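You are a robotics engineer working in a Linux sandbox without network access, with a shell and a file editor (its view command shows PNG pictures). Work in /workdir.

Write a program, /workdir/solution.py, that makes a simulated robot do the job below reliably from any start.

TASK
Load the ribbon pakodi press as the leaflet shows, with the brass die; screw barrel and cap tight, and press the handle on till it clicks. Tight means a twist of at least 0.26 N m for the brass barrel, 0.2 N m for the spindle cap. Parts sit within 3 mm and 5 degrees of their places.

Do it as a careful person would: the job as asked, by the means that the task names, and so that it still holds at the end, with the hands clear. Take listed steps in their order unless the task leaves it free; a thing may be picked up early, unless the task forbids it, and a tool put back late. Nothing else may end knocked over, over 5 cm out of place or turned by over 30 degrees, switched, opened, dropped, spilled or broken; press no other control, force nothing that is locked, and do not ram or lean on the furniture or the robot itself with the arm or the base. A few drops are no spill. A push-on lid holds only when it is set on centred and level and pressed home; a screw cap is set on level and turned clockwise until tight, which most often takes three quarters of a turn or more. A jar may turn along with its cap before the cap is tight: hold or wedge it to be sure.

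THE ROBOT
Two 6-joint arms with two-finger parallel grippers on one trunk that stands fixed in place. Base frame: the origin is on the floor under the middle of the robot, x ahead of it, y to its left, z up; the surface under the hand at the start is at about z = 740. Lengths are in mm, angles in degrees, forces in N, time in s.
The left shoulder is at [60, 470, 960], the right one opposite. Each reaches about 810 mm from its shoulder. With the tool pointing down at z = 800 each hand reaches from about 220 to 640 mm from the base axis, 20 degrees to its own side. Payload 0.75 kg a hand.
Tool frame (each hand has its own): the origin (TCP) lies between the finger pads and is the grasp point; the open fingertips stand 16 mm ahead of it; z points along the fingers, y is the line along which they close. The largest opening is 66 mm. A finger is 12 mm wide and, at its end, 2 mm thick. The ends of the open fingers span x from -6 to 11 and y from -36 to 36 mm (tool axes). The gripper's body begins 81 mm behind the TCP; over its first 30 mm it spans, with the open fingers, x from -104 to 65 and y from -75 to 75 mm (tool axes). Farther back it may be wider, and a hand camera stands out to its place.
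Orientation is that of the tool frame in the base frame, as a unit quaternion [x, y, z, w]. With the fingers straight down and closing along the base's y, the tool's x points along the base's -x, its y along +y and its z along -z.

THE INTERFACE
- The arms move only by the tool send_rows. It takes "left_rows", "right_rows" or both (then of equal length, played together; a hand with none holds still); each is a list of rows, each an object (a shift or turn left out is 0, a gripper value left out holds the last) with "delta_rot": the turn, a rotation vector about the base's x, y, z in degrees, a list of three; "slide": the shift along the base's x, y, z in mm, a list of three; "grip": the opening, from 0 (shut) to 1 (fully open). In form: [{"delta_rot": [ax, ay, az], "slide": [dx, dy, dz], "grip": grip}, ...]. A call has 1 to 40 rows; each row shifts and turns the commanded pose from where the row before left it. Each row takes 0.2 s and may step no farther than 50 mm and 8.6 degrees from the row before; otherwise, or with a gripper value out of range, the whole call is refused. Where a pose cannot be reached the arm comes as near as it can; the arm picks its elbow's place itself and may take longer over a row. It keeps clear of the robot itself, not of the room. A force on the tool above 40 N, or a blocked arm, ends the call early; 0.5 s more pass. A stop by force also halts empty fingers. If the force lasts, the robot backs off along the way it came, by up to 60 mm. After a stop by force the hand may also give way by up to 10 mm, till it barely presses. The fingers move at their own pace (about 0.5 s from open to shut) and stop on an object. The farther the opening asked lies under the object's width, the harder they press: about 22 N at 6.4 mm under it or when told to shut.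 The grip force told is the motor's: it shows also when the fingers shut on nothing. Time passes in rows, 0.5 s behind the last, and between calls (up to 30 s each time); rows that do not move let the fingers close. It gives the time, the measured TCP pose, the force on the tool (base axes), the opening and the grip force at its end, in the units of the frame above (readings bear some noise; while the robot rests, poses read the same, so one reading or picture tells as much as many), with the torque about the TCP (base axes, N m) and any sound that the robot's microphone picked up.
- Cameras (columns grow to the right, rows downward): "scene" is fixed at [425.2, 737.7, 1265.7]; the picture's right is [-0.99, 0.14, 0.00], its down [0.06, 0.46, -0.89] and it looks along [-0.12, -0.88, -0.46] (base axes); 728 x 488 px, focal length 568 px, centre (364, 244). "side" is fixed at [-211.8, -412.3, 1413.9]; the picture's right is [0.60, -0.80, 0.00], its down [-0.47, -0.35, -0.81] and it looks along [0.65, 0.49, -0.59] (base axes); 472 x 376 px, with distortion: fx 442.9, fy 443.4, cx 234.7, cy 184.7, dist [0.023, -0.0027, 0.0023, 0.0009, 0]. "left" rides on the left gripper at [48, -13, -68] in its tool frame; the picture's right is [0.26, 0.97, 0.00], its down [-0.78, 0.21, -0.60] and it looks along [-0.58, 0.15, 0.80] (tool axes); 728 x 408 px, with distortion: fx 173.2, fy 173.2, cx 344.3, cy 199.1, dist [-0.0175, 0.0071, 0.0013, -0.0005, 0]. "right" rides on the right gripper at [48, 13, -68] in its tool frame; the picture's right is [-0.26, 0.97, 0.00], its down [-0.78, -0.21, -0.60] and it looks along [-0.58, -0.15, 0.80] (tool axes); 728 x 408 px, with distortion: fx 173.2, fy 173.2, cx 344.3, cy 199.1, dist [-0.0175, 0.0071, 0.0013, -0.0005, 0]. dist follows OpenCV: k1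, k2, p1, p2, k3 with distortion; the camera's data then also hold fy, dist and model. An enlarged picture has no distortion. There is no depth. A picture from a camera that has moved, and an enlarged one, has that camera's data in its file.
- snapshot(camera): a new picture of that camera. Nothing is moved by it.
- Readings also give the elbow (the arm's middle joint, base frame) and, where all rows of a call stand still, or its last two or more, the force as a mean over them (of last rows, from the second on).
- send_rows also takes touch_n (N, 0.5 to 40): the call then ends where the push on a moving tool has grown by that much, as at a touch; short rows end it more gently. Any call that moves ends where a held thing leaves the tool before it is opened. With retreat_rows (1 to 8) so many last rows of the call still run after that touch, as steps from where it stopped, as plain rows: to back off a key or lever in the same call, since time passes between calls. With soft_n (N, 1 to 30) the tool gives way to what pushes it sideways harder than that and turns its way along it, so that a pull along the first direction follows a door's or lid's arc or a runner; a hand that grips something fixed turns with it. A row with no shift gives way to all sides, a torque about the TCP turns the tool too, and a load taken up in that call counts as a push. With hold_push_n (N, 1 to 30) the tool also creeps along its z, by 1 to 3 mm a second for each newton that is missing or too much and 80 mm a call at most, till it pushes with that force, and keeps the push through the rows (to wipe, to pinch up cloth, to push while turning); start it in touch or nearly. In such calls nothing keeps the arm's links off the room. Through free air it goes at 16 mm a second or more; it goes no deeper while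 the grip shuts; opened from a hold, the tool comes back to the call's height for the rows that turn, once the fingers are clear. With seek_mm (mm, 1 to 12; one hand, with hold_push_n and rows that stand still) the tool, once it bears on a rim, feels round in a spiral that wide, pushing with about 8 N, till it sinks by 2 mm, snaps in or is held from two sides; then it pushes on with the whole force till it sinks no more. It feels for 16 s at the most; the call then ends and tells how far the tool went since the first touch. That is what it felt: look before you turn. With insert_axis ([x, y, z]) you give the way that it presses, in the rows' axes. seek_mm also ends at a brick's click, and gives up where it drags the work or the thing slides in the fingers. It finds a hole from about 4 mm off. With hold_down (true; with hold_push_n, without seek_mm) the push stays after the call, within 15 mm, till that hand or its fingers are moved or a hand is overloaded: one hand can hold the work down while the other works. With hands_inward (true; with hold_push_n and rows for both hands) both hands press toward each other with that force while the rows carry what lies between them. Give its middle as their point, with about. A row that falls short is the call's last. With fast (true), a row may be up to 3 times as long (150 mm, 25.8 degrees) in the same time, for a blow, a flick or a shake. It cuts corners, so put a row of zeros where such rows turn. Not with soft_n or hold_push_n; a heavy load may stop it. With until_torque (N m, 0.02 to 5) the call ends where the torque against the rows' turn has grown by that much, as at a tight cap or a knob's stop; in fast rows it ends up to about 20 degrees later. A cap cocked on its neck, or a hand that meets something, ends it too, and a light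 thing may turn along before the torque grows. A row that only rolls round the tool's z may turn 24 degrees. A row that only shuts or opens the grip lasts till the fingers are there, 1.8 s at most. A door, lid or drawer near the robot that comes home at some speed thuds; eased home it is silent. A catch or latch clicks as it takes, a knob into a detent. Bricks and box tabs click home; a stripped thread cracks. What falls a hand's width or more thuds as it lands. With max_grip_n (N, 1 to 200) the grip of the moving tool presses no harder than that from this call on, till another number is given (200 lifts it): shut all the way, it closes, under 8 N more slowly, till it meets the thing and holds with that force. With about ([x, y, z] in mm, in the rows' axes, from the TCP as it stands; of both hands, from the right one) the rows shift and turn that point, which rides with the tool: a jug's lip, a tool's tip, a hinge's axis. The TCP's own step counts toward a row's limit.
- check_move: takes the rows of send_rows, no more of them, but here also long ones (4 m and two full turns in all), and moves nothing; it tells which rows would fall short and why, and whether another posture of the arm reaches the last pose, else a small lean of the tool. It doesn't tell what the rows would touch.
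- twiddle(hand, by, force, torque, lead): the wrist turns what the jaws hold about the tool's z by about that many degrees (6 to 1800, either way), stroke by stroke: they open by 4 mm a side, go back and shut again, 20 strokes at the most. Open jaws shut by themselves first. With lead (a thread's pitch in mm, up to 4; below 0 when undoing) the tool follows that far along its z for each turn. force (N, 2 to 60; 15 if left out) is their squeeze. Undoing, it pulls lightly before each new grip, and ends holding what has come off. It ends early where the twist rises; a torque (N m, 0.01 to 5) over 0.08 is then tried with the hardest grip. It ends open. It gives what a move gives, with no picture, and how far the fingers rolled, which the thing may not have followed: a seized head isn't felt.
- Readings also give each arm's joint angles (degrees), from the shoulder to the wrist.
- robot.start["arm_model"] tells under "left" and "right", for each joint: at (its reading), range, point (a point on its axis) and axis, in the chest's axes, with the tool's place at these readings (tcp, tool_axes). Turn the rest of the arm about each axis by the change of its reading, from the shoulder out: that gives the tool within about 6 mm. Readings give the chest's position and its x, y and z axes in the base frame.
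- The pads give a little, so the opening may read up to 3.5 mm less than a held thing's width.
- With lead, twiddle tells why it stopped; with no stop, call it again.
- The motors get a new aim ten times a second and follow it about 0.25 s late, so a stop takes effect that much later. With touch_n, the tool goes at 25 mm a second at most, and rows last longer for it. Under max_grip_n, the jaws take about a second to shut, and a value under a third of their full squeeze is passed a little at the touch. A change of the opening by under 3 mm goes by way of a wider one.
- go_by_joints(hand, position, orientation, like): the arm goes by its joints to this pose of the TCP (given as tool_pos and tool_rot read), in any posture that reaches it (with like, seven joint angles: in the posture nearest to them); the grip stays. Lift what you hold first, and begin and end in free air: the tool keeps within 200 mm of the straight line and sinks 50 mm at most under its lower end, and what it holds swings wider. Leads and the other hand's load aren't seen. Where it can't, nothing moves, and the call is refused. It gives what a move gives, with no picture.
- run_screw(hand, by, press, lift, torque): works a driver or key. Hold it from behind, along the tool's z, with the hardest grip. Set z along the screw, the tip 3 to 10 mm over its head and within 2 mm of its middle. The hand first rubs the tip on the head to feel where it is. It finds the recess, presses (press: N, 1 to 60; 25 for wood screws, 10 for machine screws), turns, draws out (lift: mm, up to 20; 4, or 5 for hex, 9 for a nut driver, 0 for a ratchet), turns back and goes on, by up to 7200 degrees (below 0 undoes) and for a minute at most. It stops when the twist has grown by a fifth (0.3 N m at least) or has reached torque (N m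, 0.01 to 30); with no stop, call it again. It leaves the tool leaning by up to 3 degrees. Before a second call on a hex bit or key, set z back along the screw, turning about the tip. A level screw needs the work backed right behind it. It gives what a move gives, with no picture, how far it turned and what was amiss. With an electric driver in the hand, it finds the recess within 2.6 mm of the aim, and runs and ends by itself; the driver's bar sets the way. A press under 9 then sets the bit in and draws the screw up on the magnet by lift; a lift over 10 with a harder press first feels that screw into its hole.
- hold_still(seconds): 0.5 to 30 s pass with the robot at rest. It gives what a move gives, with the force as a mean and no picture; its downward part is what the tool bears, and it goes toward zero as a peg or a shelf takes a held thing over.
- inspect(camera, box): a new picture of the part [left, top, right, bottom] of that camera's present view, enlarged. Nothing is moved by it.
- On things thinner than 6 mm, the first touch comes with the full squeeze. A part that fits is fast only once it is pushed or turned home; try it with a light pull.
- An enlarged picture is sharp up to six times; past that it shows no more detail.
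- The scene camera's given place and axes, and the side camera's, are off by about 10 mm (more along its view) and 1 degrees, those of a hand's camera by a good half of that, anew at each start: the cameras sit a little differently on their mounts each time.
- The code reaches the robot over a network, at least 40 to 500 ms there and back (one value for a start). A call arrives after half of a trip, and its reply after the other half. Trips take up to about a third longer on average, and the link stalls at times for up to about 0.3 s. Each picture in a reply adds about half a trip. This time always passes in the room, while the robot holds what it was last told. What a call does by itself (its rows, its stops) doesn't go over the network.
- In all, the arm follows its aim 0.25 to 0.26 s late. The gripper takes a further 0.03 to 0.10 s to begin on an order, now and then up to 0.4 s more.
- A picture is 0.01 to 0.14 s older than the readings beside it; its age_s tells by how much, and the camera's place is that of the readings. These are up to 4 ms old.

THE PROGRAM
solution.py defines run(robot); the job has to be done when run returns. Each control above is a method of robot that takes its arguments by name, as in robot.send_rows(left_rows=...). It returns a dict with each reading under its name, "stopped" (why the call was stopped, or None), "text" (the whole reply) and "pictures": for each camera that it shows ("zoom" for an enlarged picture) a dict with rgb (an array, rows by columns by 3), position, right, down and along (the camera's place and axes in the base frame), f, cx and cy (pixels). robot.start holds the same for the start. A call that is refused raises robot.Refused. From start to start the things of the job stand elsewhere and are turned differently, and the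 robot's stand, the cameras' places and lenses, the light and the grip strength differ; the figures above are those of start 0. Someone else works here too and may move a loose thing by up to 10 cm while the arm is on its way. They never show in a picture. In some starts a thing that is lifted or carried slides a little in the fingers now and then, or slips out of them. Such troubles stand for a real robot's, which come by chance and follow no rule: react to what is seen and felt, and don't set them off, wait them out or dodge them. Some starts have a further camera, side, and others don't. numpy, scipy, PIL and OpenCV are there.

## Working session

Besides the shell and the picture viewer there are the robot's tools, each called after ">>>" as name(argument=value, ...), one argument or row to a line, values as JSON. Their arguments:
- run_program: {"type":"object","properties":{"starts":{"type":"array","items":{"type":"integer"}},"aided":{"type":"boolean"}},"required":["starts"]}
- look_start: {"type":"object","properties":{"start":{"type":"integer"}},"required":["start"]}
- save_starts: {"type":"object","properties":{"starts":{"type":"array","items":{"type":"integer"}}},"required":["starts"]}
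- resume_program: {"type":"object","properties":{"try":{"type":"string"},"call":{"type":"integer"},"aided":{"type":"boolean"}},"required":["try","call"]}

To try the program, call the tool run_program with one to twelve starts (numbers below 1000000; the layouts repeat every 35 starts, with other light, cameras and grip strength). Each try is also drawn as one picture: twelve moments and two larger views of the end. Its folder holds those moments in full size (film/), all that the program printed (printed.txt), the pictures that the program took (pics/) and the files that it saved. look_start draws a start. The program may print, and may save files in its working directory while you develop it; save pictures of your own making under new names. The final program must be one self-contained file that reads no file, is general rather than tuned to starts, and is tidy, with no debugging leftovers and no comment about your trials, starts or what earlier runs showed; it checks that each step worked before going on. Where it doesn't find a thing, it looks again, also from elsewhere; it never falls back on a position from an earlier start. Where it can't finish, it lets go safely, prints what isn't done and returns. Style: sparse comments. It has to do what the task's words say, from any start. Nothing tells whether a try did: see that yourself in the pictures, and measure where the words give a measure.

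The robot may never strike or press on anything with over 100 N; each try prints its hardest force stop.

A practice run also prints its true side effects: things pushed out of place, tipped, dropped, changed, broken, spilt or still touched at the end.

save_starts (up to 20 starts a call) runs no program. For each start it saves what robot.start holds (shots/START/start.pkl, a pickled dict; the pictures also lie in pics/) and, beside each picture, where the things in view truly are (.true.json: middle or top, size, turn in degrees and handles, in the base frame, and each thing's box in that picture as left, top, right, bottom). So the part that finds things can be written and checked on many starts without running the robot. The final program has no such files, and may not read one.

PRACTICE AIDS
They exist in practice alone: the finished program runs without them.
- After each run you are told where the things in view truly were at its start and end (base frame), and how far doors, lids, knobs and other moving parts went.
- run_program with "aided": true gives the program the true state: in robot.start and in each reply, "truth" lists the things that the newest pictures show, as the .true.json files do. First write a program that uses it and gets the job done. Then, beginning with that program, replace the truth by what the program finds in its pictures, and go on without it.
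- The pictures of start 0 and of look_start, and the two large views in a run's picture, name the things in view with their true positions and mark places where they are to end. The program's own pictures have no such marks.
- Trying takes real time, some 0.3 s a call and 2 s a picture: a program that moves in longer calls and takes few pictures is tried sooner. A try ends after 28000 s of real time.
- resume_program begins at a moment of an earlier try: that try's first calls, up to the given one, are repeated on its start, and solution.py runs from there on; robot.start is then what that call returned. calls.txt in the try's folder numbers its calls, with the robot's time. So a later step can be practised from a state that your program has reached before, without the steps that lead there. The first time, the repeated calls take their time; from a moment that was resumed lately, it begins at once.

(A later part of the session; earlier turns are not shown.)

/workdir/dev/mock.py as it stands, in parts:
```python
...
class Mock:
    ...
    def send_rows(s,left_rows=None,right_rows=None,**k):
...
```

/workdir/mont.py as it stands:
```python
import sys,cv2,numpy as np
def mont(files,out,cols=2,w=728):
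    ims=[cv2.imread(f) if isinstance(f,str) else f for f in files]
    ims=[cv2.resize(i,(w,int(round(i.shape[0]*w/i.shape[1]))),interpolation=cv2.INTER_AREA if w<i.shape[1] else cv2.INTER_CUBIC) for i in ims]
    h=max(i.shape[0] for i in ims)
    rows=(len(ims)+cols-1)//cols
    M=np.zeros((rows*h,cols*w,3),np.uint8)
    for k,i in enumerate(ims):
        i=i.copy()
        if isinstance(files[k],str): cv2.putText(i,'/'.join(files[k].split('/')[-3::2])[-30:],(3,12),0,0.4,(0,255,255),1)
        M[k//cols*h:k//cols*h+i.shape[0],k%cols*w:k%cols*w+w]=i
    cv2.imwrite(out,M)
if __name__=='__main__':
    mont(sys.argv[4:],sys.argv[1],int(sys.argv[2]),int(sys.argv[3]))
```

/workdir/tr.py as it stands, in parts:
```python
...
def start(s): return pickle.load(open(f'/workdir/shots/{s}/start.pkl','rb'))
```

```bash
cd /workdir && for s in 140 146 147 109 141; do echo == $s; n=$(grep -n 'direct_way \[dough' runs/016_start$s/log.txt | head -1 | cut -d: -f1); sed -n "$n,$((n+26))p" runs/016_start$s/log.txt | grep -E "fit dough|max_grip|##|TEXT" | head -13| cut -c1-200; done
```

```text
== 140
373 ## direct_way [dough roll] -> <right lean 40 az 125 cost 0.10> 
376 r t430 n2 p 388.2 -431.6 1073.2 az -0.1 err -1.8 -0.1 2.0 / 0.3 -0.6 -0.1 F 3 1 2 M -0.01 0.16 -0.04 w 60.2 0.0 {'max_grip_n': 200}
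379 fit dough roll 0.58 at 262.2 46.1 739.2 d -0.0 -2.4 2.8 tilt -0.9 -0.2 yaw 0.0
381 fit dough roll 0.63 at 262.1 46.8 739.0 d 0.1 -0.2 -0.2 tilt -0.4 -0.1 yaw 0.0
383 fit dough roll 0.71 at 262.2 46.8 739.5 d 0.2 -0.4 0.5 tilt -0.4 -0.1 yaw -0.0
384 r t443 n2 p 264.2 43.4 804.5 az -235.3 err 0.0 -0.1 -0.8 / -0.0 -0.1 -0.3 F -1 -1 2 M -0.03 -0.05 0.05 w 42.9 0.0 {'max_grip_n': 200}
385 TEXT stopped in row 2 (right hand): the held thing left the tool; the commanded pose is now the measured one | stopped in row 2 (right hand): the held thing left the tool; the commanded pose is no
385 r t444 n2 p 264.2 43.5 804.6 az -235.3 err 0.0 0.0 -0.7 / -0.0 -0.1 -0.3 F -2 -3 0 M 0.08 -0.09 -0.14 w 33.9 1.4 {'max_grip_n': 200}
387 fit dough roll 0.21 at 264.7 47.1 804.4 d 1.3 -5.8 4.2 tilt -0.9 -4.1 yaw 125.7
388 fit dough roll 0.24 at 260.3 50.6 805.8 d -3.0 -2.3 5.6 tilt -1.6 -1.3 yaw 132.2
388 ## TROUBLE in pick the dough roll is not seen in the hand
390 r t450 n2 p 265.6 47.3 863.4 az -235.1 err 0.5 -0.7 -1.7 / 0.0 -0.3 0.1 F -2 -3 -0 M 0.14 -0.05 -0.14 w 65.9 0.1 {'max_grip_n': 200}
== 146
320 ## direct_way [dough roll] -> <right lean 40 az 115 cost 0.07> 
323 r t420 n2 p 388.2 -428.6 1073.0 az 0.1 err -1.7 0.8 1.8 / 0.3 -0.6 0.1 F 4 1 3 M -0.07 0.14 0.02 w 60.0 0.0 {'max_grip_n': 200}
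326 fit dough roll 0.67 at 297.3 9.9 739.3 d 0.5 -1.4 1.9 tilt 0.1 0.1 yaw -0.0
328 fit dough roll 0.65 at 297.6 9.7 739.2 d 0.2 -0.0 -0.0 tilt 0.1 0.0 yaw -0.1
331 fit dough roll 0.65 at 297.7 9.6 739.4 d 0.1 -0.1 0.2 tilt 0.0 0.0 yaw -0.1
332 r t433 n2 p 298.5 7.6 805.7 az -245.1 err -0.8 0.5 0.7 / 0.3 -0.1 -0.1 F 3 4 -2 M 0.00 -0.12 -0.06 w 43.0 0.1 {'max_grip_n': 200}
333 TEXT stopped in row 2 (right hand): the held thing left the tool; the commanded pose is now the measured one | stopped in row 2 (right hand): the held thing left the tool; the commanded pose is no
333 r t434 n2 p 297.9 7.0 805.6 az -245.0 err -1.3 -0.1 0.6 / 0.1 0.1 0.0 F -3 -2 0 M 0.04 -0.08 -0.17 w 31.3 0.8 {'max_grip_n': 200}
333 ## TROUBLE in pick the fingers missed the dough roll
335 r t436 n2 p 299.3 9.2 810.8 az -245.2 err 1.4 2.3 5.3 / 0.7 -0.4 -0.2 F 5 5 -4 M -0.02 0.06 0.12 w 66.0 0.0 {'max_grip_n': 200}
== 147
456 ## direct_way [dough roll] -> <left lean 40 az -155 cost 0.39> 
457 l t532 n2 p 401.3 -82.5 951.6 az -47.3 err -0.7 -0.3 0.8 / 0.2 0.2 0.2 F 2 -3 -3 M -0.12 -0.04 0.00 w 59.9 0.0 {'max_grip_n': 200}
460 fit dough roll 0.65 at 234.7 298.9 741.2 d 4.4 -3.5 4.3 tilt 0.1 -0.6 yaw 0.2
464 fit dough roll 0.70 at 234.2 299.3 741.5 d 0.1 0.5 0.3 tilt 0.0 -0.3 yaw 0.0
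467 fit dough roll 0.77 at 234.9 299.2 741.4 d 0.9 -0.0 -0.1 tilt -0.1 -0.3 yaw 0.2
468 l t548 n2 p 237.6 301.1 806.6 az -154.7 err 0.1 -0.3 0.0 / 0.2 0.2 0.3 F -3 1 1 M 0.02 -0.05 0.04 w 42.9 0.0 {'max_grip_n': 200}
469 TEXT stopped in row 2 (left hand): the held thing left the tool; the commanded pose is now the measured one | stopped in row 2 (left hand): the held thing left the tool; the commanded pose is now 
469 l t550 n2 p 237.9 301.0 806.7 az -154.7 err 0.4 -0.4 0.1 / 0.2 0.2 0.3 F -1 0 1 M 0.06 -0.20 0.00 w 30.8 0.2 {'max_grip_n': 200}
469 ## TROUBLE in pick the fingers missed the dough roll
471 l t552 n2 p 238.2 300.4 808.7 az -154.9 err 0.3 -0.6 2.0 / -0.2 0.2 -0.2 F -2 -1 -2 M 0.00 -0.10 0.06 w 65.9 0.1 {'max_grip_n': 200}
== 109
343 ## direct_way [dough roll] -> <left lean 45 az -105 cost 0.22> 
346 l t421 n2 p 390.4 429.8 1063.5 az 0.0 err -0.2 -1.5 -4.7 / 0.1 1.0 0.0 F 1 -0 0 M 0.09 0.09 -0.02 w 59.2 0.0 {'max_grip_n': 200}
349 fit dough roll 0.69 at 364.6 228.2 740.8 d -0.2 -2.1 3.1 tilt 0.4 0.1 yaw 0.0
351 fit dough roll 0.71 at 365.0 228.0 740.8 d 0.3 0.2 -0.0 tilt 0.2 0.0 yaw 0.1
354 fit dough roll 0.74 at 365.0 228.0 740.4 d -0.1 0.3 -0.3 tilt 0.2 0.0 yaw 0.1
355 l t433 n2 p 366.4 231.6 806.0 az -105.4 err 0.4 -0.3 0.3 / -0.1 -0.1 -0.4 F -2 1 0 M 0.09 -0.06 -0.04 w 42.2 0.0 {'max_grip_n': 200}
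356 l t434 n2 p 366.6 231.6 806.3 az -105.2 err 0.6 -0.3 0.6 / -0.1 0.1 -0.2 F 0 -0 0 M -0.07 0.05 0.00 w 32.2 3.7 {'max_grip_n': 200}
358 fit dough roll 0.76 at 365.4 228.3 789.8 d -0.0 0.0 0.2 tilt 0.3 0.1 yaw -109.2
358 ## pick [<left lean 45 az -105 cost 0.22>] -> None 
362 fit dough roll 0.74 at 424.1 -119.7 941.9 d -0.1 0.2 -0.1 tilt -0.3 -0.3 yaw -65.7
364 fit dough roll 0.74 at 424.1 -119.7 941.9 d -0.0 -0.0 -0.0 tilt -0.3 -0.3 yaw -66.2
== 141
361 ## direct_way [dough roll] -> <left lean 35 az -90 cost 0.11> 
362 l t493 n2 p 290.4 -52.7 956.8 az -7.5 err -0.5 -0.3 3.4 / 0.1 0.2 0.2 F -0 -2 -2 M -0.08 0.06 -0.06 w 60.1 0.0 {'max_grip_n': 200}
365 fit dough roll 0.67 at 337.5 379.5 738.6 d -0.5 -3.5 1.5 tilt 0.1 0.1 yaw 0.1
367 fit dough roll 0.67 at 337.9 379.6 739.0 d 0.3 0.3 0.4 tilt 0.1 -0.0 yaw 0.2
369 fit dough roll 0.68 at 337.7 379.8 739.0 d -0.2 0.3 0.1 tilt 0.1 0.0 yaw 0.1
370 l t508 n2 p 337.6 382.2 804.4 az -89.7 err -0.3 0.1 -0.2 / -0.2 0.2 0.3 F -0 0 2 M 0.01 -0.02 0.05 w 42.9 0.0 {'max_grip_n': 200}
371 l t509 n2 p 337.5 382.1 804.4 az -89.6 err -0.4 0.0 -0.2 / -0.1 0.2 0.4 F -1 0 4 M 0.01 -0.06 0.05 w 32.4 3.8 {'max_grip_n': 200}
373 fit dough roll 0.66 at 338.9 380.9 789.4 d 0.4 -0.6 -0.2 tilt 0.2 -0.3 yaw -87.3
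373 ## pick [<left lean 35 az -90 cost 0.11>] -> None 
376 fit dough roll 0.60 at 293.3 -50.5 945.6 d -0.4 0.1 -0.1 tilt 0.1 0.2 yaw -20.4
378 fit dough roll 0.60 at 293.3 -50.5 945.6 d -0.1 0.0 -0.0 tilt 0.1 0.3 yaw -19.3
382 fit dough roll 0.62 at 293.2 -50.4 923.9 d -0.0 0.0 -0.0 tilt 0.1 0.3 yaw -18.6
385 fit dough roll 0.46 at 293.7 -51.7 876.9 d 0.6 -0.0 0.0 tilt 0.2 0.0 yaw -20.2
```

```bash
cd /workdir && grep -H "max_grip_n': [0-9.]\{1,3\}}" runs/0{03,04,05,06,07,08,09,10,11,12}*/log.txt | grep -v "': 200" | cut -c1-220; grep -l -i dough runs/0{09,10,11,12}*/printed.txt; for s in 133 142 143 145 121; do n=$(grep -n 'direct_way \[dough' runs/016_start$s/log.txt | head -1 | cut -d: -f1); sed -n "$n,$((n+18))p" runs/016_start$s/log.txt | grep -E "max_grip" | sed -n 2,3p| cut -c1-200; done; for s in 109 121 133 140 141 142 143 145 146 147; do echo $s $(grep -E " w 5[45]\.[0-9] [0-9]{2}" runs/016_start$s/log.txt | head -1 | sed 's/ t.* w / /' | cut -c1-20); done
```

```text
runs/011_start0/log.txt:323 r t404 n2 p 264.3 44.9 804.3 az -234.7 err 1.1 0.0 0.0 / -0.1 0.1 0.3 F -3 -5 3 M 0.03 0.05 -0.04 w 34.0 3.3 {'max_grip_n': 4}
runs/011_start17/log.txt:274 l t365 n2 p 634.0 320.2 802.8 az -54.9 err -0.9 0.1 -1.7 / 0.0 -0.0 0.1 F -1 1 2 M -0.09 0.07 -0.05 w 31.5 1.3 {'max_grip_n': 4}
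runs/012_start0/log.txt:323 r t404 n2 p 265.5 44.4 803.8 az -235.0 err 0.9 0.2 -0.1 / 0.2 0.0 0.0 F -1 -1 3 M -0.04 0.08 0.04 w 35.1 1.8 {'max_grip_n': 4}
runs/011_start17/printed.txt
355 l t456 n2 p 552.6 461.5 807.7 az -60.0 err -0.1 -0.1 -0.1 / -0.2 -0.1 -0.0 F 1 -2 -0 M 0.13 -0.07 0.10 w 43.0 0.1 {'max_grip_n': 200}
356 l t458 n2 p 552.4 461.1 807.7 az -60.0 err -0.4 -0.4 -0.1 / -0.3 -0.1 -0.0 F 4 2 2 M -0.10 0.13 -0.16 w 31.8 4.8 {'max_grip_n': 200}
423 l t522 n2 p 485.7 105.0 804.9 az 4.8 err -0.3 0.5 -1.1 / -0.1 0.1 -0.2 F -0 -0 3 M -0.03 0.09 0.00 w 42.9 0.1 {'max_grip_n': 200}
424 l t523 n2 p 485.6 105.0 804.9 az 4.8 err -0.3 0.5 -1.1 / 0.1 0.1 -0.2 F 0 0 3 M -0.08 0.10 -0.07 w 32.1 4.1 {'max_grip_n': 200}
359 l t403 n2 p 347.1 143.6 803.8 az -130.0 err 0.8 -0.1 0.5 / -0.3 0.4 -0.0 F -3 1 1 M -0.02 -0.11 0.08 w 42.9 0.0 {'max_grip_n': 200}
360 l t404 n2 p 347.1 143.7 803.7 az -130.0 err 0.8 0.0 0.4 / 0.0 0.4 -0.0 F -2 0 2 M -0.05 0.06 0.06 w 32.3 4.0 {'max_grip_n': 200}
362 l t536 n2 p 477.2 145.3 806.3 az -90.4 err 0.0 0.3 -0.5 / -0.2 0.1 -0.4 F -4 2 2 M 0.02 -0.04 0.02 w 43.0 0.2 {'max_grip_n': 200}
363 l t537 n2 p 477.6 145.2 806.2 az -90.1 err 0.4 0.2 -0.6 / -0.1 0.0 -0.1 F -1 1 2 M 0.06 0.08 -0.10 w 32.2 4.5 {'max_grip_n': 200}
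483 l t573 n2 p 326.8 323.1 805.1 az 39.8 err -0.6 0.8 -1.2 / 0.0 0.2 -0.2 F -1 -0 2 M 0.10 -0.08 0.06 w 43.0 0.1 {'max_grip_n': 200}
484 l t574 n2 p 327.1 323.2 804.9 az 39.7 err -0.3 0.9 -1.3 / 0.0 0.1 -0.3 F -1 0 4 M -0.14 0.14 -0.01 w 32.1 4.0 {'max_grip_n': 200}
109 140 r 54.4 32.8 {'ma
121 265 l 54.4 32.3 {'ma
133 159 l 54.9 26.7 {'ma
140 163 l 55.0 33.1 {'ma
141 164 l 54.6 32.9 {'ma
142 197 r 54.6 33.3 {'ma
143 175 l 55.1 33.1 {'ma
145 159 l 54.3 32.8 {'ma
146 136 l 54.6 32.5 {'ma
147 227 l 55.1 29.8 {'magrep: runs/003*/log.txt: No such file or directory
grep: runs/004*/log.txt: No such file or directory
grep: runs/005*/log.txt: No such file or directory
grep: runs/006*/log.txt: No such file or directory
grep: runs/007*/log.txt: No such file or directory
grep: runs/008*/log.txt: No such file or directory
```

```bash
cd /workdir && python3 mont.py /tmp/a.png 3 480 runs/016_start140/ov/{383,387}.jpg runs/016_start141/ov/373.jpg $(ls runs/016_start140/ov/*.jpg | tail -1) $(ls runs/016_start146/ov/*.jpg | tail -1) runs/016_start109/ov/358.jpg
```

```text
(no output)
```

View /tmp/a.png

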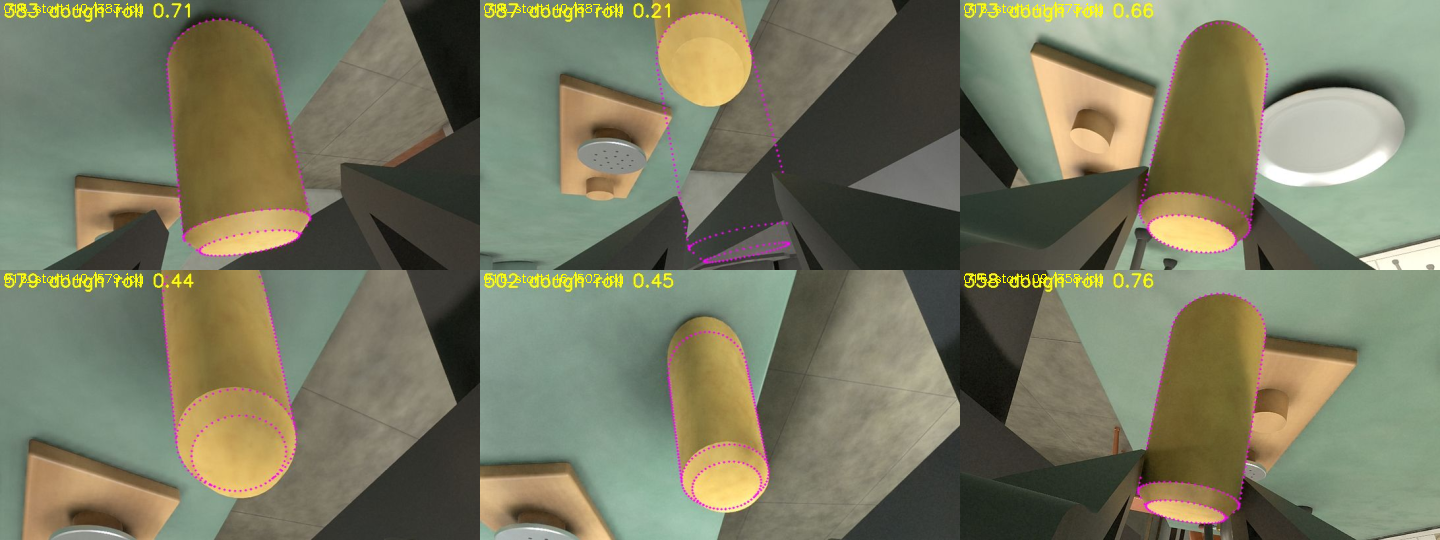

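```bash
cd /workdir && for r in 011_start0 011_start17 012_start0; do echo == $r; grep -A22 "max_grip_n': 4}" runs/$r/log.txt | sed -E 's/ p [-0-9. ]+az.* w / w /' | cut -c1-110 | head -16; done; cat runs/011_start17/printed.txt | head; python3 - <<'EOF'
import pickle
L=pickle.load(open('/workdir/runs/016_start140/log.pkl','rb'))
for c in L['calls']:
    if c[0] in (385,): print(c[2],c[3]['text'])
EOF
```

```text
== 011_start0
323 r t404 n2 w 34.0 3.3 {'max_grip_n': 4}
324 fit dough roll 0.44 at 258.8 55.0 736.0 d -3.2 7.1 -2.3 tilt 0.9 0.9 yaw 100.9
325 r t406 n6 w 33.0 2.7 
326 fit dough roll 0.43 at 258.9 55.4 778.6 d -1.0 2.1 -0.5 tilt 1.3 1.6 yaw 100.9
327 r t413 n30 w 33.0 3.1 
328 r t414 n2 w 33.0 2.9 
329 fit dough roll 0.47 at 488.2 -45.7 937.2 d 0.7 -0.2 -0.7 tilt 0.1 -1.4 yaw -19.1
330 fit Lathed 0.51 at 477.2 -45.2 737.9 d -0.2 0.4 -1.8 tilt -0.0 -0.1 yaw 163.3
331 r t416 n2 w 33.0 3.2 
332 fit dough roll 0.46 at 478.1 -45.9 933.4 d 0.2 -0.1 -0.0 tilt -0.4 -0.4 yaw -19.0
333 fit Lathed 0.51 at 477.3 -45.1 738.8 d 0.6 0.0 0.9 tilt -0.0 -0.2 yaw 163.3
334 fit dough roll 0.46 at 478.1 -45.9 933.4 d -0.1 -0.0 -0.0 tilt -0.4 -0.3 yaw -19.0
335 fit Lathed 0.51 at 477.4 -45.0 738.8 d 0.7 -0.0 -0.0 tilt -0.0 -0.2 yaw 163.3
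336 r t418 n2 w 33.0 2.3 
337 r t419 n2 w 33.0 3.1 
338 r t420 n2 w 33.0 2.8 
== 011_start17
274 l t365 n2 w 31.5 1.3 {'max_grip_n': 4}
274 cpu 8
== 012_start0
323 r t404 n2 w 35.1 1.8 {'max_grip_n': 4}
324 fit dough roll 0.67 at 262.9 48.3 738.1 d 0.1 -0.2 -0.3 tilt -0.5 -0.2 yaw 126.4
325 TEXT stopped in row 2 (right hand): the held thing left the tool; the commanded pose is now the measured o
325 r t405 n7 w 41.3 0.1 
326 fit dough roll 0.36 at 261.2 45.7 738.4 d -1.1 -2.1 0.0 tilt -1.0 0.1 yaw 125.9
327 r t412 n32 w 34.3 1.6 
328 r t414 n3 w 34.3 1.7 
329 fit dough roll 0.71 at 478.7 -46.2 941.3 d 1.6 -2.1 -0.1 tilt -0.8 0.5 yaw 6.2
330 fit Lathed 0.57 at 477.3 -44.9 737.8 d -0.1 0.7 -1.8 tilt 0.0 -0.2 yaw 163.3
331 fit dough roll 0.70 at 478.7 -46.2 941.3 d 0.0 -0.0 -0.1 tilt -0.8 0.6 yaw 7.2
332 fit Lathed 0.55 at 477.3 -44.9 737.7 d 0.5 0.0 -0.2 tilt -0.0 -0.2 yaw 163.3
333 r t416 n3 w 34.3 1.5 
334 r t417 n2 w 34.2 1.2 
335 r t418 n2 w 34.3 2.0 
336 r t419 n2 w 34.2 1.8 
337 fit dough roll 0.72 at 477.2 -43.2 929.0 d -0.1 0.1 0.1 tilt 0.0 -0.2 yaw 8.6
trouble the fingers missed the dough roll
{'right_rows': [{'grip': 0.47121212121212125}, {}], 'max_grip_n': 200} clock: 444.2
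left_tool_pos: [393.4, 426.3, 1070.8]
left_tool_rot: [0.008, 1.0, -0.011, 0.016]
left_wrist_force: [-0.4, -0.6, -1.6]
left_mean force: [3.11, -0.46, 0.8]
left_moment: [0.03, -0.15, -0.02]
left_width: 65.9
left_gripper_force: 0.0
left_joint angles: [6.9, -5.6, 0.0, 94.5, 1.0, 89.3, 5.9]
left_elbow: [90.1, 466.1, 1264.1]
right_tool_pos: [264.3, 39.8, 799.8]
right_tool_rot: [0.834, -0.443, -0.293, -0.149]
right_wrist_force: [-1.9, -3.4, 0.1]
right_mean force: [-0.58, -0.72, 2.65]
right_moment: [0.08, -0.09, -0.14]
right_width: 33.9
right_gripper_force: 1.4
right_joint angles: [56.0, 44.0, 0.0, 82.5, 49.3, 49.9, -99.9]
right_elbow: [201.0, -262.0, 1134.9]
right joints allow a turn about the tool's z of: [270.0, -70.0]
chest position: [-0.1, -0.0, 959.9]
chest axes: [[1.0, 0.0, 0.0], [0.0, 1.0, 0.0], [0.0, 0.0, 1.0]]
stopped in row 2 (right hand): the held thing left the tool; the commanded pose is now the measured one
```

```bash
cd /workdir && cat > solution.py <<'EOF'
def run(robot):
    t=[robot.start['clock']]
    def g(ws,label='',slide=0,**k):
        rows=[dict(grip=w/66,slide=[0,0,slide*(-1)**i]) if w is not None else {} for i,w in enumerate(ws)]
        r=robot.send_rows(right_rows=rows,**k)
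        print(label,ws[-1] or ws[0],'n',len(ws),'dt %.1f'%(r['clock']-t[0]),r['right_width'],r['right_gripper_force'],r['stopped'] or '');t[0]=r['clock']
    g([36.5],'touch');g([None])
    g([33.4],'3.1');g([None]);g([43])
    g([38,37,36,35,34,33.4],'ramp');g([None]);g([43])
    g([38,37,36,35,34,33.4],'ramp moving',.05);g([None]);g([43])
    g([36.5]);g([35.5],'small');g([34.5],'small');g([43])
    g([37.3,34.2,31.1],'3 steps');g([None]);g([43])
    g([37.3,34.2,31.1],'3 steps');g([43])
    g([37.3,34.2,31.1],'3 steps');g([43])
    g([38,37,36,35,34,33,32,31.1],'ramp moving',.05);g([43])
    g([38,37,36,35,34,33,32,31.1],'ramp');g([43])
    g([36.5],'touch');g([0],'limit',max_grip_n=4);g([None]);g([None])
EOF
```

```text
(no output)
```

>>> resume_program(
  try="016_start140",
  call=384,
)

```text
start 140: the program ran to its end; ended at 484 s after 30 calls; force stops 0; side effects: press dough broken; press dough is still touched; picture: runs/017_start140/film.png
truly, at the start (base frame, mm): press stand middle [456.0, -56.0, 791.0], turned 86.0 degrees; slotted die middle [317.0, 261.0, 768.0], turned -101.0 degrees; dough roll middle [265.0, 46.0, 773.0], turned 101.0 degrees; brass piston middle [302.0, -153.0, 753.0], turned -23.0 degrees; brass barrel middle [499.0, 125.0, 785.0], turned 45.0 degrees; spindle cap middle [500.0, -205.0, 792.0], turned 3.0 degrees; cross handle middle [380.0, -299.0, 753.0], turned 170.0 degrees; sev die middle [300.0, 177.0, 768.0], turned -101.0 degrees; die rest middle [309.0, 219.0, 753.0], turned -101.0 degrees; steel saucer middle [470.0, 260.0, 746.0], turned -90.0 degrees
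truly, at the end (base frame, mm): press stand middle [482.0, -38.0, 791.0], turned 70.0 degrees; slotted die middle [503.0, -44.0, 830.0], turned -49.0 degrees; dough roll middle [263.0, 48.0, 773.0], turned 100.0 degrees; brass piston middle [302.0, -153.0, 753.0], turned -23.0 degrees; brass barrel middle [502.0, -45.0, 877.0], turned 57.0 degrees; spindle cap middle [500.0, -205.0, 792.0], turned 3.0 degrees; cross handle middle [380.0, -299.0, 753.0], turned 170.0 degrees; sev die middle [300.0, 177.0, 768.0], turned -101.0 degrees; die rest middle [309.0, 219.0, 753.0], turned -101.0 degrees; steel saucer middle [470.0, 260.0, 746.0], turned -90.0 degrees; empty tin middle [610.0, 660.0, 763.0], turned -90.0 degrees
touch 36.5 n 1 dt 1.3 36.2 1.1 stopped in row 1 (right hand): the held thing left the tool; the commanded pose is now the measured one
 None n 1 dt 0.8 36.2 1.0 
3.1 33.4 n 1 dt 1.1 36.5 0.1 stopped in row 1 (right hand): the held thing left the tool; the commanded pose is now the measured one
 None n 1 dt 1.4 33.6 4.7 
 43 n 1 dt 1.0 43.2 0.0 
ramp 33.4 n 6 dt 2.5 33.3 5.9 
 None n 1 dt 0.7 33.9 0.6 stopped in row 1 (right hand): the held thing left the tool; the commanded pose is now the measured one
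 43 n 1 dt 1.0 42.9 0.1 
ramp moving 33.4 n 6 dt 2.3 33.0 1.3 stopped in row 6 (right hand): the held thing left the tool; the commanded pose is now the measured one
 None n 1 dt 0.8 33.0 1.5 
 43 n 1 dt 0.8 43.2 0.0 
 36.5 n 1 dt 1.0 36.2 0.1 
small 35.5 n 1 dt 0.8 36.2 0.5 
small 34.5 n 1 dt 1.5 34.2 0.8 stopped in row 1 (right hand): the held thing left the tool; the commanded pose is now the measured one
 43 n 1 dt 0.9 43.2 0.1 
3 steps 31.1 n 3 dt 1.9 33.9 0.1 stopped in row 3 (right hand): the held thing left the tool; the commanded pose is now the measured one
 None n 1 dt 1.4 31.4 1.5 
 43 n 1 dt 1.0 43.5 0.0 
3 steps 31.1 n 3 dt 1.2 31.4 1.7 
 43 n 1 dt 1.0 43.2 0.0 
3 steps 31.1 n 3 dt 2.2 31.7 2.1 stopped in row 3 (right hand): the held thing left the tool; the commanded pose is now the measured one
 43 n 1 dt 1.0 43.5 0.0 
ramp moving 31.1 n 8 dt 3.2 31.0 0.1 stopped in row 8 (right hand): the held thing left the tool; the commanded pose is now the measured one
 43 n 1 dt 1.0 43.2 0.1 
ramp 31.1 n 8 dt 3.9 31.4 2.2 stopped in row 8 (right hand): the held thing left the tool; the commanded pose is now the measured one
 43 n 1 dt 1.0 43.5 0.2 
touch 36.5 n 1 dt 0.9 36.5 0.2 
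limit 0 n 1 dt 1.8 28.2 0.5 
 None n 1 dt 0.8 28.2 3.4 
 None n 1 dt 0.8 28.5 3.8
```

```bash
cd /workdir && python3 - <<'EOF'
import pickle
for r,ns in (('012_start0',(321,322,323,325,327)),('011_start0',(322,323,325)),('011_start17',(273,274,))):
    L=pickle.load(open(f'/workdir/runs/{r}/log.pkl','rb'))
    for c in L['calls']:
        if c[0] in ns and c[1]=='send_rows':
            k=c[2];h='right' if 'right_rows' in k else 'left'
            print(r,c[0],[round(x['grip']*66,1) if 'grip' in x else '-' for x in k[h+'_rows']][:8],{a:b for a,b in k.items() if 'rows' not in a},c[3]['clock'],c[3][h+'_width'],c[3][h+'_gripper_force'])
EOF
cat > solution.py <<'EOF'
def run(robot):
    t=[robot.start['clock']]
    def g(ws,slide=0,**k):
        rows=[dict(grip=w/66) if w is not None else dict(slide=[0,0,slide]) for i,w in enumerate(ws)]
        r=robot.send_rows(right_rows=rows,**k)
        s='[%.1fs %s %s%s]'%(r['clock']-t[0],r['right_width'],r['right_gripper_force'],' STOP' if r['stopped'] else '');t[0]=r['clock'];return s
    for f in (2,2,2,2.5,2.5,2.5,3,3,3,3,3.5,3.5,3.5,4,4,4,5,5,2):
        print(f,g([0,None],max_grip_n=f),g([None]*3),g([None]*3));g([43])
EOF
```

```text
012_start0 321 ['-', '-'] {} 401.4 60.1 0.0
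012_start0 323 [33.6, '-'] {'max_grip_n': 4} 404.1 35.1 1.8
012_start0 325 ['-', '-', '-', '-', '-', '-', '-'] {} 405.1 41.3 0.1
012_start0 327 ['-', '-', '-', '-', '-', '-', '-', '-'] {} 412.4 34.3 1.6
011_start0 323 [0.0, '-'] {'max_grip_n': 4} 404.4 34.0 3.3
011_start0 325 ['-', '-', '-', '-', '-', '-'] {} 406.4 33.0 2.7
011_start17 274 [0.0, '-'] {'max_grip_n': 4} 364.9 31.5 1.3
```

>>> resume_program(
  try="016_start140",
  call=384,
)

```text
start 140: the program ran to its end; ended at 545 s after 76 calls; force stops 0; side effects: none; picture: runs/018_start140/film.png
truly, at the start (base frame, mm): press stand middle [456.0, -56.0, 791.0], turned 86.0 degrees; slotted die middle [317.0, 261.0, 768.0], turned -101.0 degrees; dough roll middle [265.0, 46.0, 773.0], turned 101.0 degrees; brass piston middle [302.0, -153.0, 753.0], turned -23.0 degrees; brass barrel middle [499.0, 125.0, 785.0], turned 45.0 degrees; spindle cap middle [500.0, -205.0, 792.0], turned 3.0 degrees; cross handle middle [380.0, -299.0, 753.0], turned 170.0 degrees; sev die middle [300.0, 177.0, 768.0], turned -101.0 degrees; die rest middle [309.0, 219.0, 753.0], turned -101.0 degrees; steel saucer middle [470.0, 260.0, 746.0], turned -90.0 degrees
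truly, at the end (base frame, mm): press stand middle [482.0, -38.0, 791.0], turned 70.0 degrees; dough roll middle [262.0, 46.0, 773.0], turned 104.0 degrees; brass piston middle [302.0, -153.0, 753.0], turned -23.0 degrees; brass barrel middle [502.0, -45.0, 877.0], turned 57.0 degrees; spindle cap middle [500.0, -205.0, 792.0], turned 3.0 degrees; cross handle middle [380.0, -299.0, 753.0], turned 170.0 degrees; sev die middle [300.0, 177.0, 768.0], turned -101.0 degrees; die rest middle [309.0, 219.0, 753.0], turned -101.0 degrees; steel saucer middle [470.0, 260.0, 746.0], turned -90.0 degrees
2 [2.5s 30.7 11.0] [1.7s 31.4 4.7] [1.2s 31.4 4.3]
2 [1.4s 33.9 3.7] [1.2s 33.3 2.4] [1.1s 33.3 2.3]
2 [2.0s 32.3 7.0] [1.7s 31.4 4.4] [1.2s 31.4 4.5]
2.5 [1.4s 33.6 3.5] [1.2s 33.3 2.4] [1.2s 33.3 2.7]
2.5 [1.9s 31.4 10.5] [1.7s 31.4 4.5] [1.2s 31.4 4.8]
2.5 [2.1s 32.0 4.4] [1.2s 31.7 4.1] [1.2s 31.7 4.4]
3 [2.1s 31.0 10.0] [1.2s 31.4 4.9] [1.2s 31.4 4.5]
3 [2.0s 30.7 1.1] [1.2s 31.4 4.8] [1.2s 31.4 5.1]
3 [1.4s 33.6 3.0] [1.2s 33.3 2.6] [1.2s 33.3 3.0]
3 [2.0s 32.3 2.2] [1.2s 32.6 3.8] [1.2s 32.6 3.2]
3.5 [2.0s 32.0 10.4] [1.2s 31.7 4.0] [1.2s 31.7 4.6]
3.5 [1.4s 33.3 3.8] [1.2s 33.0 2.5] [1.1s 33.0 2.5]
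3.5 [2.0s 31.7 9.8] [1.7s 31.4 4.7] [1.1s 31.4 4.8]
4 [1.4s 34.6 2.0] [1.7s 31.0 4.1] [1.2s 31.4 4.6]
4 [2.0s 31.4 7.5] [1.2s 31.0 5.1] [1.2s 31.0 4.7]
4 [1.3s 34.2 2.9] [1.8s 30.7 4.1] [1.1s 31.0 4.8]
5 [1.4s 33.9 7.6] [1.2s 32.3 3.2] [1.2s 32.3 3.1]
5 [2.4s 32.3 2.9] [1.2s 32.3 3.0] [1.2s 32.3 2.4]
2 [1.9s 32.3 1.5] [1.2s 32.3 3.4] [1.2s 32.0 2.9]
```

```bash
cd /workdir && cat > solution.py <<'EOF'
def run(robot):
    t=[robot.start['clock']];h='right' if robot.start['right_width']<50 else 'left'
    def g(ws,slide=0,**k):
        rows=[dict(grip=w/66) if w is not None else dict(slide=[0,0,slide]) for i,w in enumerate(ws)]
        r=robot.send_rows(**{h+'_rows':rows},**k)
        s='[%.1fs %s %s%s]'%(r['clock']-t[0],r[h+'_width'],r[h+'_gripper_force'],' STOP' if r['stopped'] else '');t[0]=r['clock'];return s
    for w0,f in ((43,3),(50,3),(60,3),(39,3),(43,5),(43,1)):
        print('from',w0,'f',f)
        for i in range(6):
            g([60]);g([w0]);print(g([0,None],max_grip_n=f),g([None]*3),end=' | ')
        print()
EOF
```

```text
(no output)
```

>>> resume_program(
  try="016_start146",
  call=332,
)

```text
start 146: the program ran to its end; ended at 657 s after 144 calls; force stops 0; side effects: press dough is still touched; picture: runs/019_start146/film.png
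truly, at the start (base frame, mm): press stand middle [492.0, -31.0, 791.0], turned 177.0 degrees; slotted die middle [387.0, 207.0, 768.0], turned -82.0 degrees; dough roll middle [298.0, 12.0, 773.0], turned 20.0 degrees; brass piston middle [525.0, -300.0, 753.0], turned -95.0 degrees; brass barrel middle [508.0, 109.0, 785.0], turned 93.0 degrees; spindle cap middle [515.0, -188.0, 792.0], turned 99.0 degrees; cross handle middle [352.0, -193.0, 753.0], turned -158.0 degrees; sev die middle [399.0, 122.0, 768.0], turned -82.0 degrees; die rest middle [393.0, 164.0, 753.0], turned -82.0 degrees; steel saucer middle [520.0, 260.0, 746.0], turned -90.0 degrees
truly, at the end (base frame, mm): press stand middle [497.0, -30.0, 791.0], turned 171.0 degrees; slotted die middle [501.0, -10.0, 830.0], turned -2.0 degrees; dough roll middle [296.0, 16.0, 773.0], turned 21.0 degrees; brass piston middle [525.0, -300.0, 753.0], turned -95.0 degrees; brass barrel middle [500.0, -9.0, 877.0], turned 103.0 degrees; spindle cap middle [515.0, -188.0, 792.0], turned 99.0 degrees; cross handle middle [352.0, -193.0, 753.0], turned -158.0 degrees; sev die middle [399.0, 121.0, 768.0], turned -82.0 degrees; die rest middle [393.0, 164.0, 753.0], turned -82.0 degrees; steel saucer middle [520.0, 260.0, 746.0], turned -90.0 degrees; leaflet middle [730.0, -36.0, 873.0], turned -90.0 degrees
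from 43 f 3
[1.5s 33.3 3.0] [1.3s 33.2 2.8] | [1.5s 33.0 4.2] [1.3s 32.8 3.2] | [2.0s 31.5 9.6] [1.7s 30.9 4.7] | [2.2s 31.1 4.5] [1.2s 30.9 4.5] | [1.4s 32.8 4.1] [1.3s 32.5 2.4] | [2.0s 32.8 4.3] [1.3s 32.3 3.3] | 
from 50 f 3
[2.7s 29.8 11.2] [1.3s 30.4 5.5] | [2.1s 32.3 4.5] [1.2s 32.0 2.5] | [2.7s 30.9 8.9] [1.3s 30.4 5.1] | [2.2s 32.6 2.5] [1.3s 32.6 2.6] | [2.6s 30.3 7.5] [1.3s 30.4 5.2] | [2.0s 32.1 3.9] [1.3s 31.6 3.2] | 
from 60 f 3
[2.7s 32.1 3.3] [1.3s 32.0 3.2] | [3.3s 30.6 1.4] [1.3s 30.6 4.7] | [3.0s 32.0 2.7] [1.3s 32.0 2.8] | [2.7s 32.5 3.7] [1.2s 32.1 2.6] | [2.6s 32.5 3.5] [1.3s 32.3 2.5] | [2.7s 32.5 2.4] [1.2s 32.5 2.7] | 
from 39 f 3
[2.2s 31.5 5.6] [1.3s 30.9 4.5] | [2.2s 30.4 14.1] [1.3s 30.4 4.8] | [2.5s 30.3 2.5] [1.2s 30.4 5.0] | [1.8s 30.3 7.1] [1.3s 30.8 5.2] | [1.8s 30.4 8.5] [1.3s 30.9 4.5] | [1.3s 33.8 2.1] [1.8s 30.1 5.6] | 
from 43 f 5
[2.2s 31.1 3.5] [1.3s 30.9 4.2] | [2.2s 31.1 4.6] [1.3s 31.1 3.9] | [2.3s 31.3 4.0] [1.3s 31.3 3.6] | [2.2s 32.0 3.5] [1.3s 32.0 3.1] | [2.2s 31.3 3.3] [1.3s 31.3 3.8] | [2.4s 31.6 3.1] [1.2s 31.6 2.9] | 
from 43 f 1
[1.6s 34.2 1.3] [1.3s 34.2 0.8] | [1.7s 34.5 0.9] [1.3s 34.5 1.1] | [1.7s 34.3 1.3] [1.2s 34.3 1.5] | [1.8s 34.2 1.3] [1.3s 34.2 1.4] | [1.3s 35.4 1.1] [1.8s 31.6 3.4] | [1.7s 34.2 1.2] [1.2s 34.2 1.6] |
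```

```bash
cd /workdir && cat > dev/lg.sh <<'EOF'
#!/bin/bash
# usage: lg.sh run from to
awk -v a=$2 -v b=$3 '$1>=a && $1<=b' /workdir/runs/$1/log.txt | sed -E "s/\{'max_grip_n': 200\}//; s/ \| stopped.*//" | cut -c1-${4:-170}
EOF
chmod +x dev/lg.sh; dev/lg.sh 016_start145 444 470; echo; grep -n -B6 -A1 "out of reach" runs/016_start133/log.txt | head -12 | cut -c1-420; grep calibrate runs/016*/log.txt | cut -c1-200
```

```text
444 fit Lathed 0.56 at 515.3 -21.6 739.2 d 0.8 -1.6 -1.4 tilt -0.4 -0.2 yaw 105.3
445 r t662 n2 p 513.1 -20.2 949.3 az 44.7 err 0.3 1.6 1.4 / 0.2 -0.1 0.1 F -1 -1 -0 M -0.05 0.06 0.00 w 58.2 32.5 
446 r t664 n2 p 512.3 -20.7 946.2 az 44.7 err -0.5 1.1 -1.8 / 0.2 0.2 0.1 F 6 7 -2 M -0.13 0.09 0.00 w 58.2 32.6 
447 r t665 n2 p 511.7 -22.3 945.2 az 44.8 err -1.1 -0.5 -2.7 / -0.1 0.5 0.1 F -0 -0 -5 M 0.07 -0.15 0.01 w 58.2 33.2 
448 r t666 n2 p 512.3 -22.2 947.3 az 44.8 err -0.5 -0.4 -0.7 / -0.1 0.3 0.1 F -6 -6 -3 M 0.10 -0.11 0.00 w 58.2 33.7 
449 fit spindle cap 0.45 at 514.0 -20.9 924.6 d -0.0 -0.0 0.0 tilt -0.5 -0.1 yaw 45.2
450 fit Lathed 0.58 at 515.1 -21.2 739.4 d 0.5 -0.9 0.2 tilt -0.4 -0.2 yaw 105.4
451 r t669 n2 p 513.2 -21.5 950.6 az 44.8 err 0.6 -0.1 2.4 / 0.1 -0.2 -0.0 F -6 -6 -3 M 0.10 -0.14 0.02 w 58.2 33.3 
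452 r t670 n2 p 513.4 -21.3 950.7 az 44.8 err 0.8 0.1 2.5 / 0.2 -0.2 0.0 F -1 0 0 M -0.12 0.12 -0.02 w 58.2 33.3 
453 r t671 n2 p 513.7 -21.5 948.7 az 44.8 err 1.0 -0.0 0.5 / 0.1 -0.3 0.0 F 4 4 0 M -0.08 0.13 0.02 w 58.2 33.3 
454 r t672 n2 p 512.7 -22.5 947.7 az 44.7 err 0.0 -1.1 -0.5 / -0.1 -0.0 -0.1 F 1 2 -3 M 0.11 -0.04 -0.01 w 58.2 33.0 
455 fit spindle cap 0.44 at 514.4 -21.3 925.0 d -0.0 -0.1 -0.0 tilt -0.6 -0.1 yaw 45.1
456 fit Lathed 0.58 at 515.2 -21.0 739.3 d 0.8 -0.9 -0.2 tilt -0.3 -0.2 yaw 105.4
457 r t675 n2 p 512.2 -21.6 948.0 az 44.7 err -0.7 -0.4 -0.0 / -0.1 -0.0 -0.0 F -6 -7 -3 M 0.13 -0.06 -0.02 w 58.2 33.1 
458 fit spindle cap 0.45 at 513.9 -20.4 925.2 d 0.0 0.0 -0.0 tilt -0.7 -0.1 yaw 45.1
459 fit Lathed 0.59 at 515.3 -21.0 739.6 d 0.7 -1.0 0.4 tilt -0.3 -0.2 yaw 105.5
460 r t679 n8 p 514.8 -19.5 940.6 az 44.3 err 1.8 1.8 11.2 / 1.0 -0.8 -0.4 F -7 -8 7 M 0.04 -0.09 -0.11 w 58.0 32.6 
461 fit spindle cap 0.48 at 515.7 -19.3 918.2 d -1.2 -1.4 0.3 tilt -6.3 4.6 yaw 44.9
461 ## insert [] -> None 
462 r t681 n1 p 514.7 -19.5 940.7 az 44.2 err -0.1 0.1 0.1 / -0.1 -0.0 -0.1 F -4 -4 -2 M 0.16 -0.04 0.01 w 58.0 32.9 
463 r t682 n2 p 514.9 -18.5 942.4 az 44.3 err 0.1 1.1 1.8 / 0.0 -0.1 -0.0 F -2 -2 -0 M 0.06 0.03 -0.04 w 66.0 0.0 
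464 r t686 n15 p 516.2 -21.0 965.2 az 89.0 err 0.6 1.2 0.8 / -0.1 -0.5 -0.3 F -10 -8 -2 M 0.02 -0.17 -0.06 w 66.0 0.1 
465 fit spindle cap 0.19 at 516.9 -16.1 917.1 d 1.3 3.2 -1.1 tilt -0.0 0.9 yaw -0.2
465 ## TROUBLE in follow_press the spindle cap is not seen on the press
465 ## TROUBLE in recover it is on the press
465 ## TROUBLE in recover it is on the press
465 ## TROUBLE in recover it is on the press
465 ## TROUBLE in fit_part the spindle cap could not be fitted
465 cpu 24

704-674 r t856 n2 p 590.9 -136.3 811.2 az -260.3 err -0.2 -0.1 -0.7 / -0.3 0.3 -0.3 F 9 4 -4 M 0.06 0.06 0.02 w 46.1 0.0 
705-675 fit handle 0.61 at 594.7 -133.5 739.9 d 4.2 -0.2 1.2 tilt 0.2 -0.1 yaw 117.5
706-676 r t857 n2 p 595.7 -135.6 792.4 az -260.1 err 0.5 0.8 5.3 / -0.1 -0.6 -0.1 F -10 -4 2 M -0.07 0.09 0.11 w 46.1 0.0 
707-677 r t858 n2 p 593.6 -136.6 784.6 az -259.7 err -1.6 -0.2 -2.5 / -0.2 0.2 0.3 F -12 -5 2 M 0.01 -0.10 -0.05 w 46.1 0.3 
708-678 r t859 n2 p 596.3 -136.3 788.4 az -260.1 err 1.1 0.1 1.3 / 0.1 -0.1 -0.1 F -11 -4 1 M 0.07 -0.09 -0.06 w 46.1 0.1 
709-679 fit handle 0.61 at 595.1 -133.7 739.9 d 0.4 -0.1 -0.0 tilt 0.1 -0.1 yaw 117.5
710:680 TEXT None | right hand out of reach, approached as far as the arm can: row 3 (row 3: joint 2 at its end (1 is at the shoulder); short by 5.0 mm and 0.0 degrees)
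711-680 r t861 n5 p 594.7 -137.1 777.5 az -259.8 err -0.8 -0.6 14.5 / -0.0 -0.5 0.2 F -1 -0 2 M -0.07 0.06 0.07 w 46.1 0.0 
712:680 ## TROUBLE in pick the right arm was stopped: out of reach
713-681 r t862 n1 p 596.3 -135.8 780.3 az -260.2 err 1.6 1.3 2.7 / 0.5 -0.0 -0.3 F -4 -1 -0 M -0.02 -0.05 0.03 w 46.1 0.2 
--
753-775 r t948 n36 p 591.2 -131.8 826.5 az -259.9 err -0.2 3.3 0.3 / -0.1 -0.4 0.1 F 2 1 2 M 0.04 0.13 0.08 w 46.1 0.1 
runs/016_start109/log.txt:60 ## calibrate [] -> None ['-0.7 0.0 -0.1 -0.3 -1.7 -0.7', '-0.2 0.1 -0.1 -0.8 1.1 -0.9']
runs/016_start121/log.txt:68 ## calibrate [] -> None ['-0.4 0.1 0.1 1.0 -1.0 -1.4', '-0.8 0.2 -0.4 0.8 0.9 3.5']
runs/016_start133/log.txt:72 ## calibrate [] -> None ['2.4 -0.3 -0.1 -7.0 -1.8 -0.2', '1.1 0.1 -0.1 -4.1 -1.6 1.5']
runs/016_start140/log.txt:75 ## calibrate [] -> None ['-0.1 0.0 0.1 1.3 1.7 -0.9', '-0.2 -0.1 -0.2 1.8 0.3 -1.9']
runs/016_start141/log.txt:68 ## calibrate [] -> None ['-0.7 0.0 0.4 0.9 -1.4 1.0', '-1.3 0.1 -0.4 3.5 1.4 -2.6']
runs/016_start142/log.txt:77 ## calibrate [] -> None ['0.5 -0.3 -0.0 -1.9 2.5 4.7', '-0.1 0.1 -0.0 0.1 2.4 -2.0']
runs/016_start143/log.txt:81 ## calibrate [] -> None ['1.5 0.1 0.3 -2.4 1.9 -1.6', '-0.5 -0.2 0.3 2.6 -0.7 2.2']
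runs/016_start145/log.txt:84 ## calibrate [] -> None ['1.0 -0.5 0.2 -4.4 -0.9 3.0', '-1.8 -0.1 -0.5 3.6 2.3 -0.6']
runs/016_start146/log.txt:72 ## calibrate [] -> None ['-1.9 0.3 -0.0 4.3 -1.6 1.5', '0.7 0.2 -0.1 -2.6 0.3 -0.5']
runs/016_start147/log.txt:97 ## calibrate [] -> None ['2.0 -0.5 0.1 -4.7 2.3 4.2', '-1.0 -0.1 0.1 3.3 -0.4 -1.2']
```

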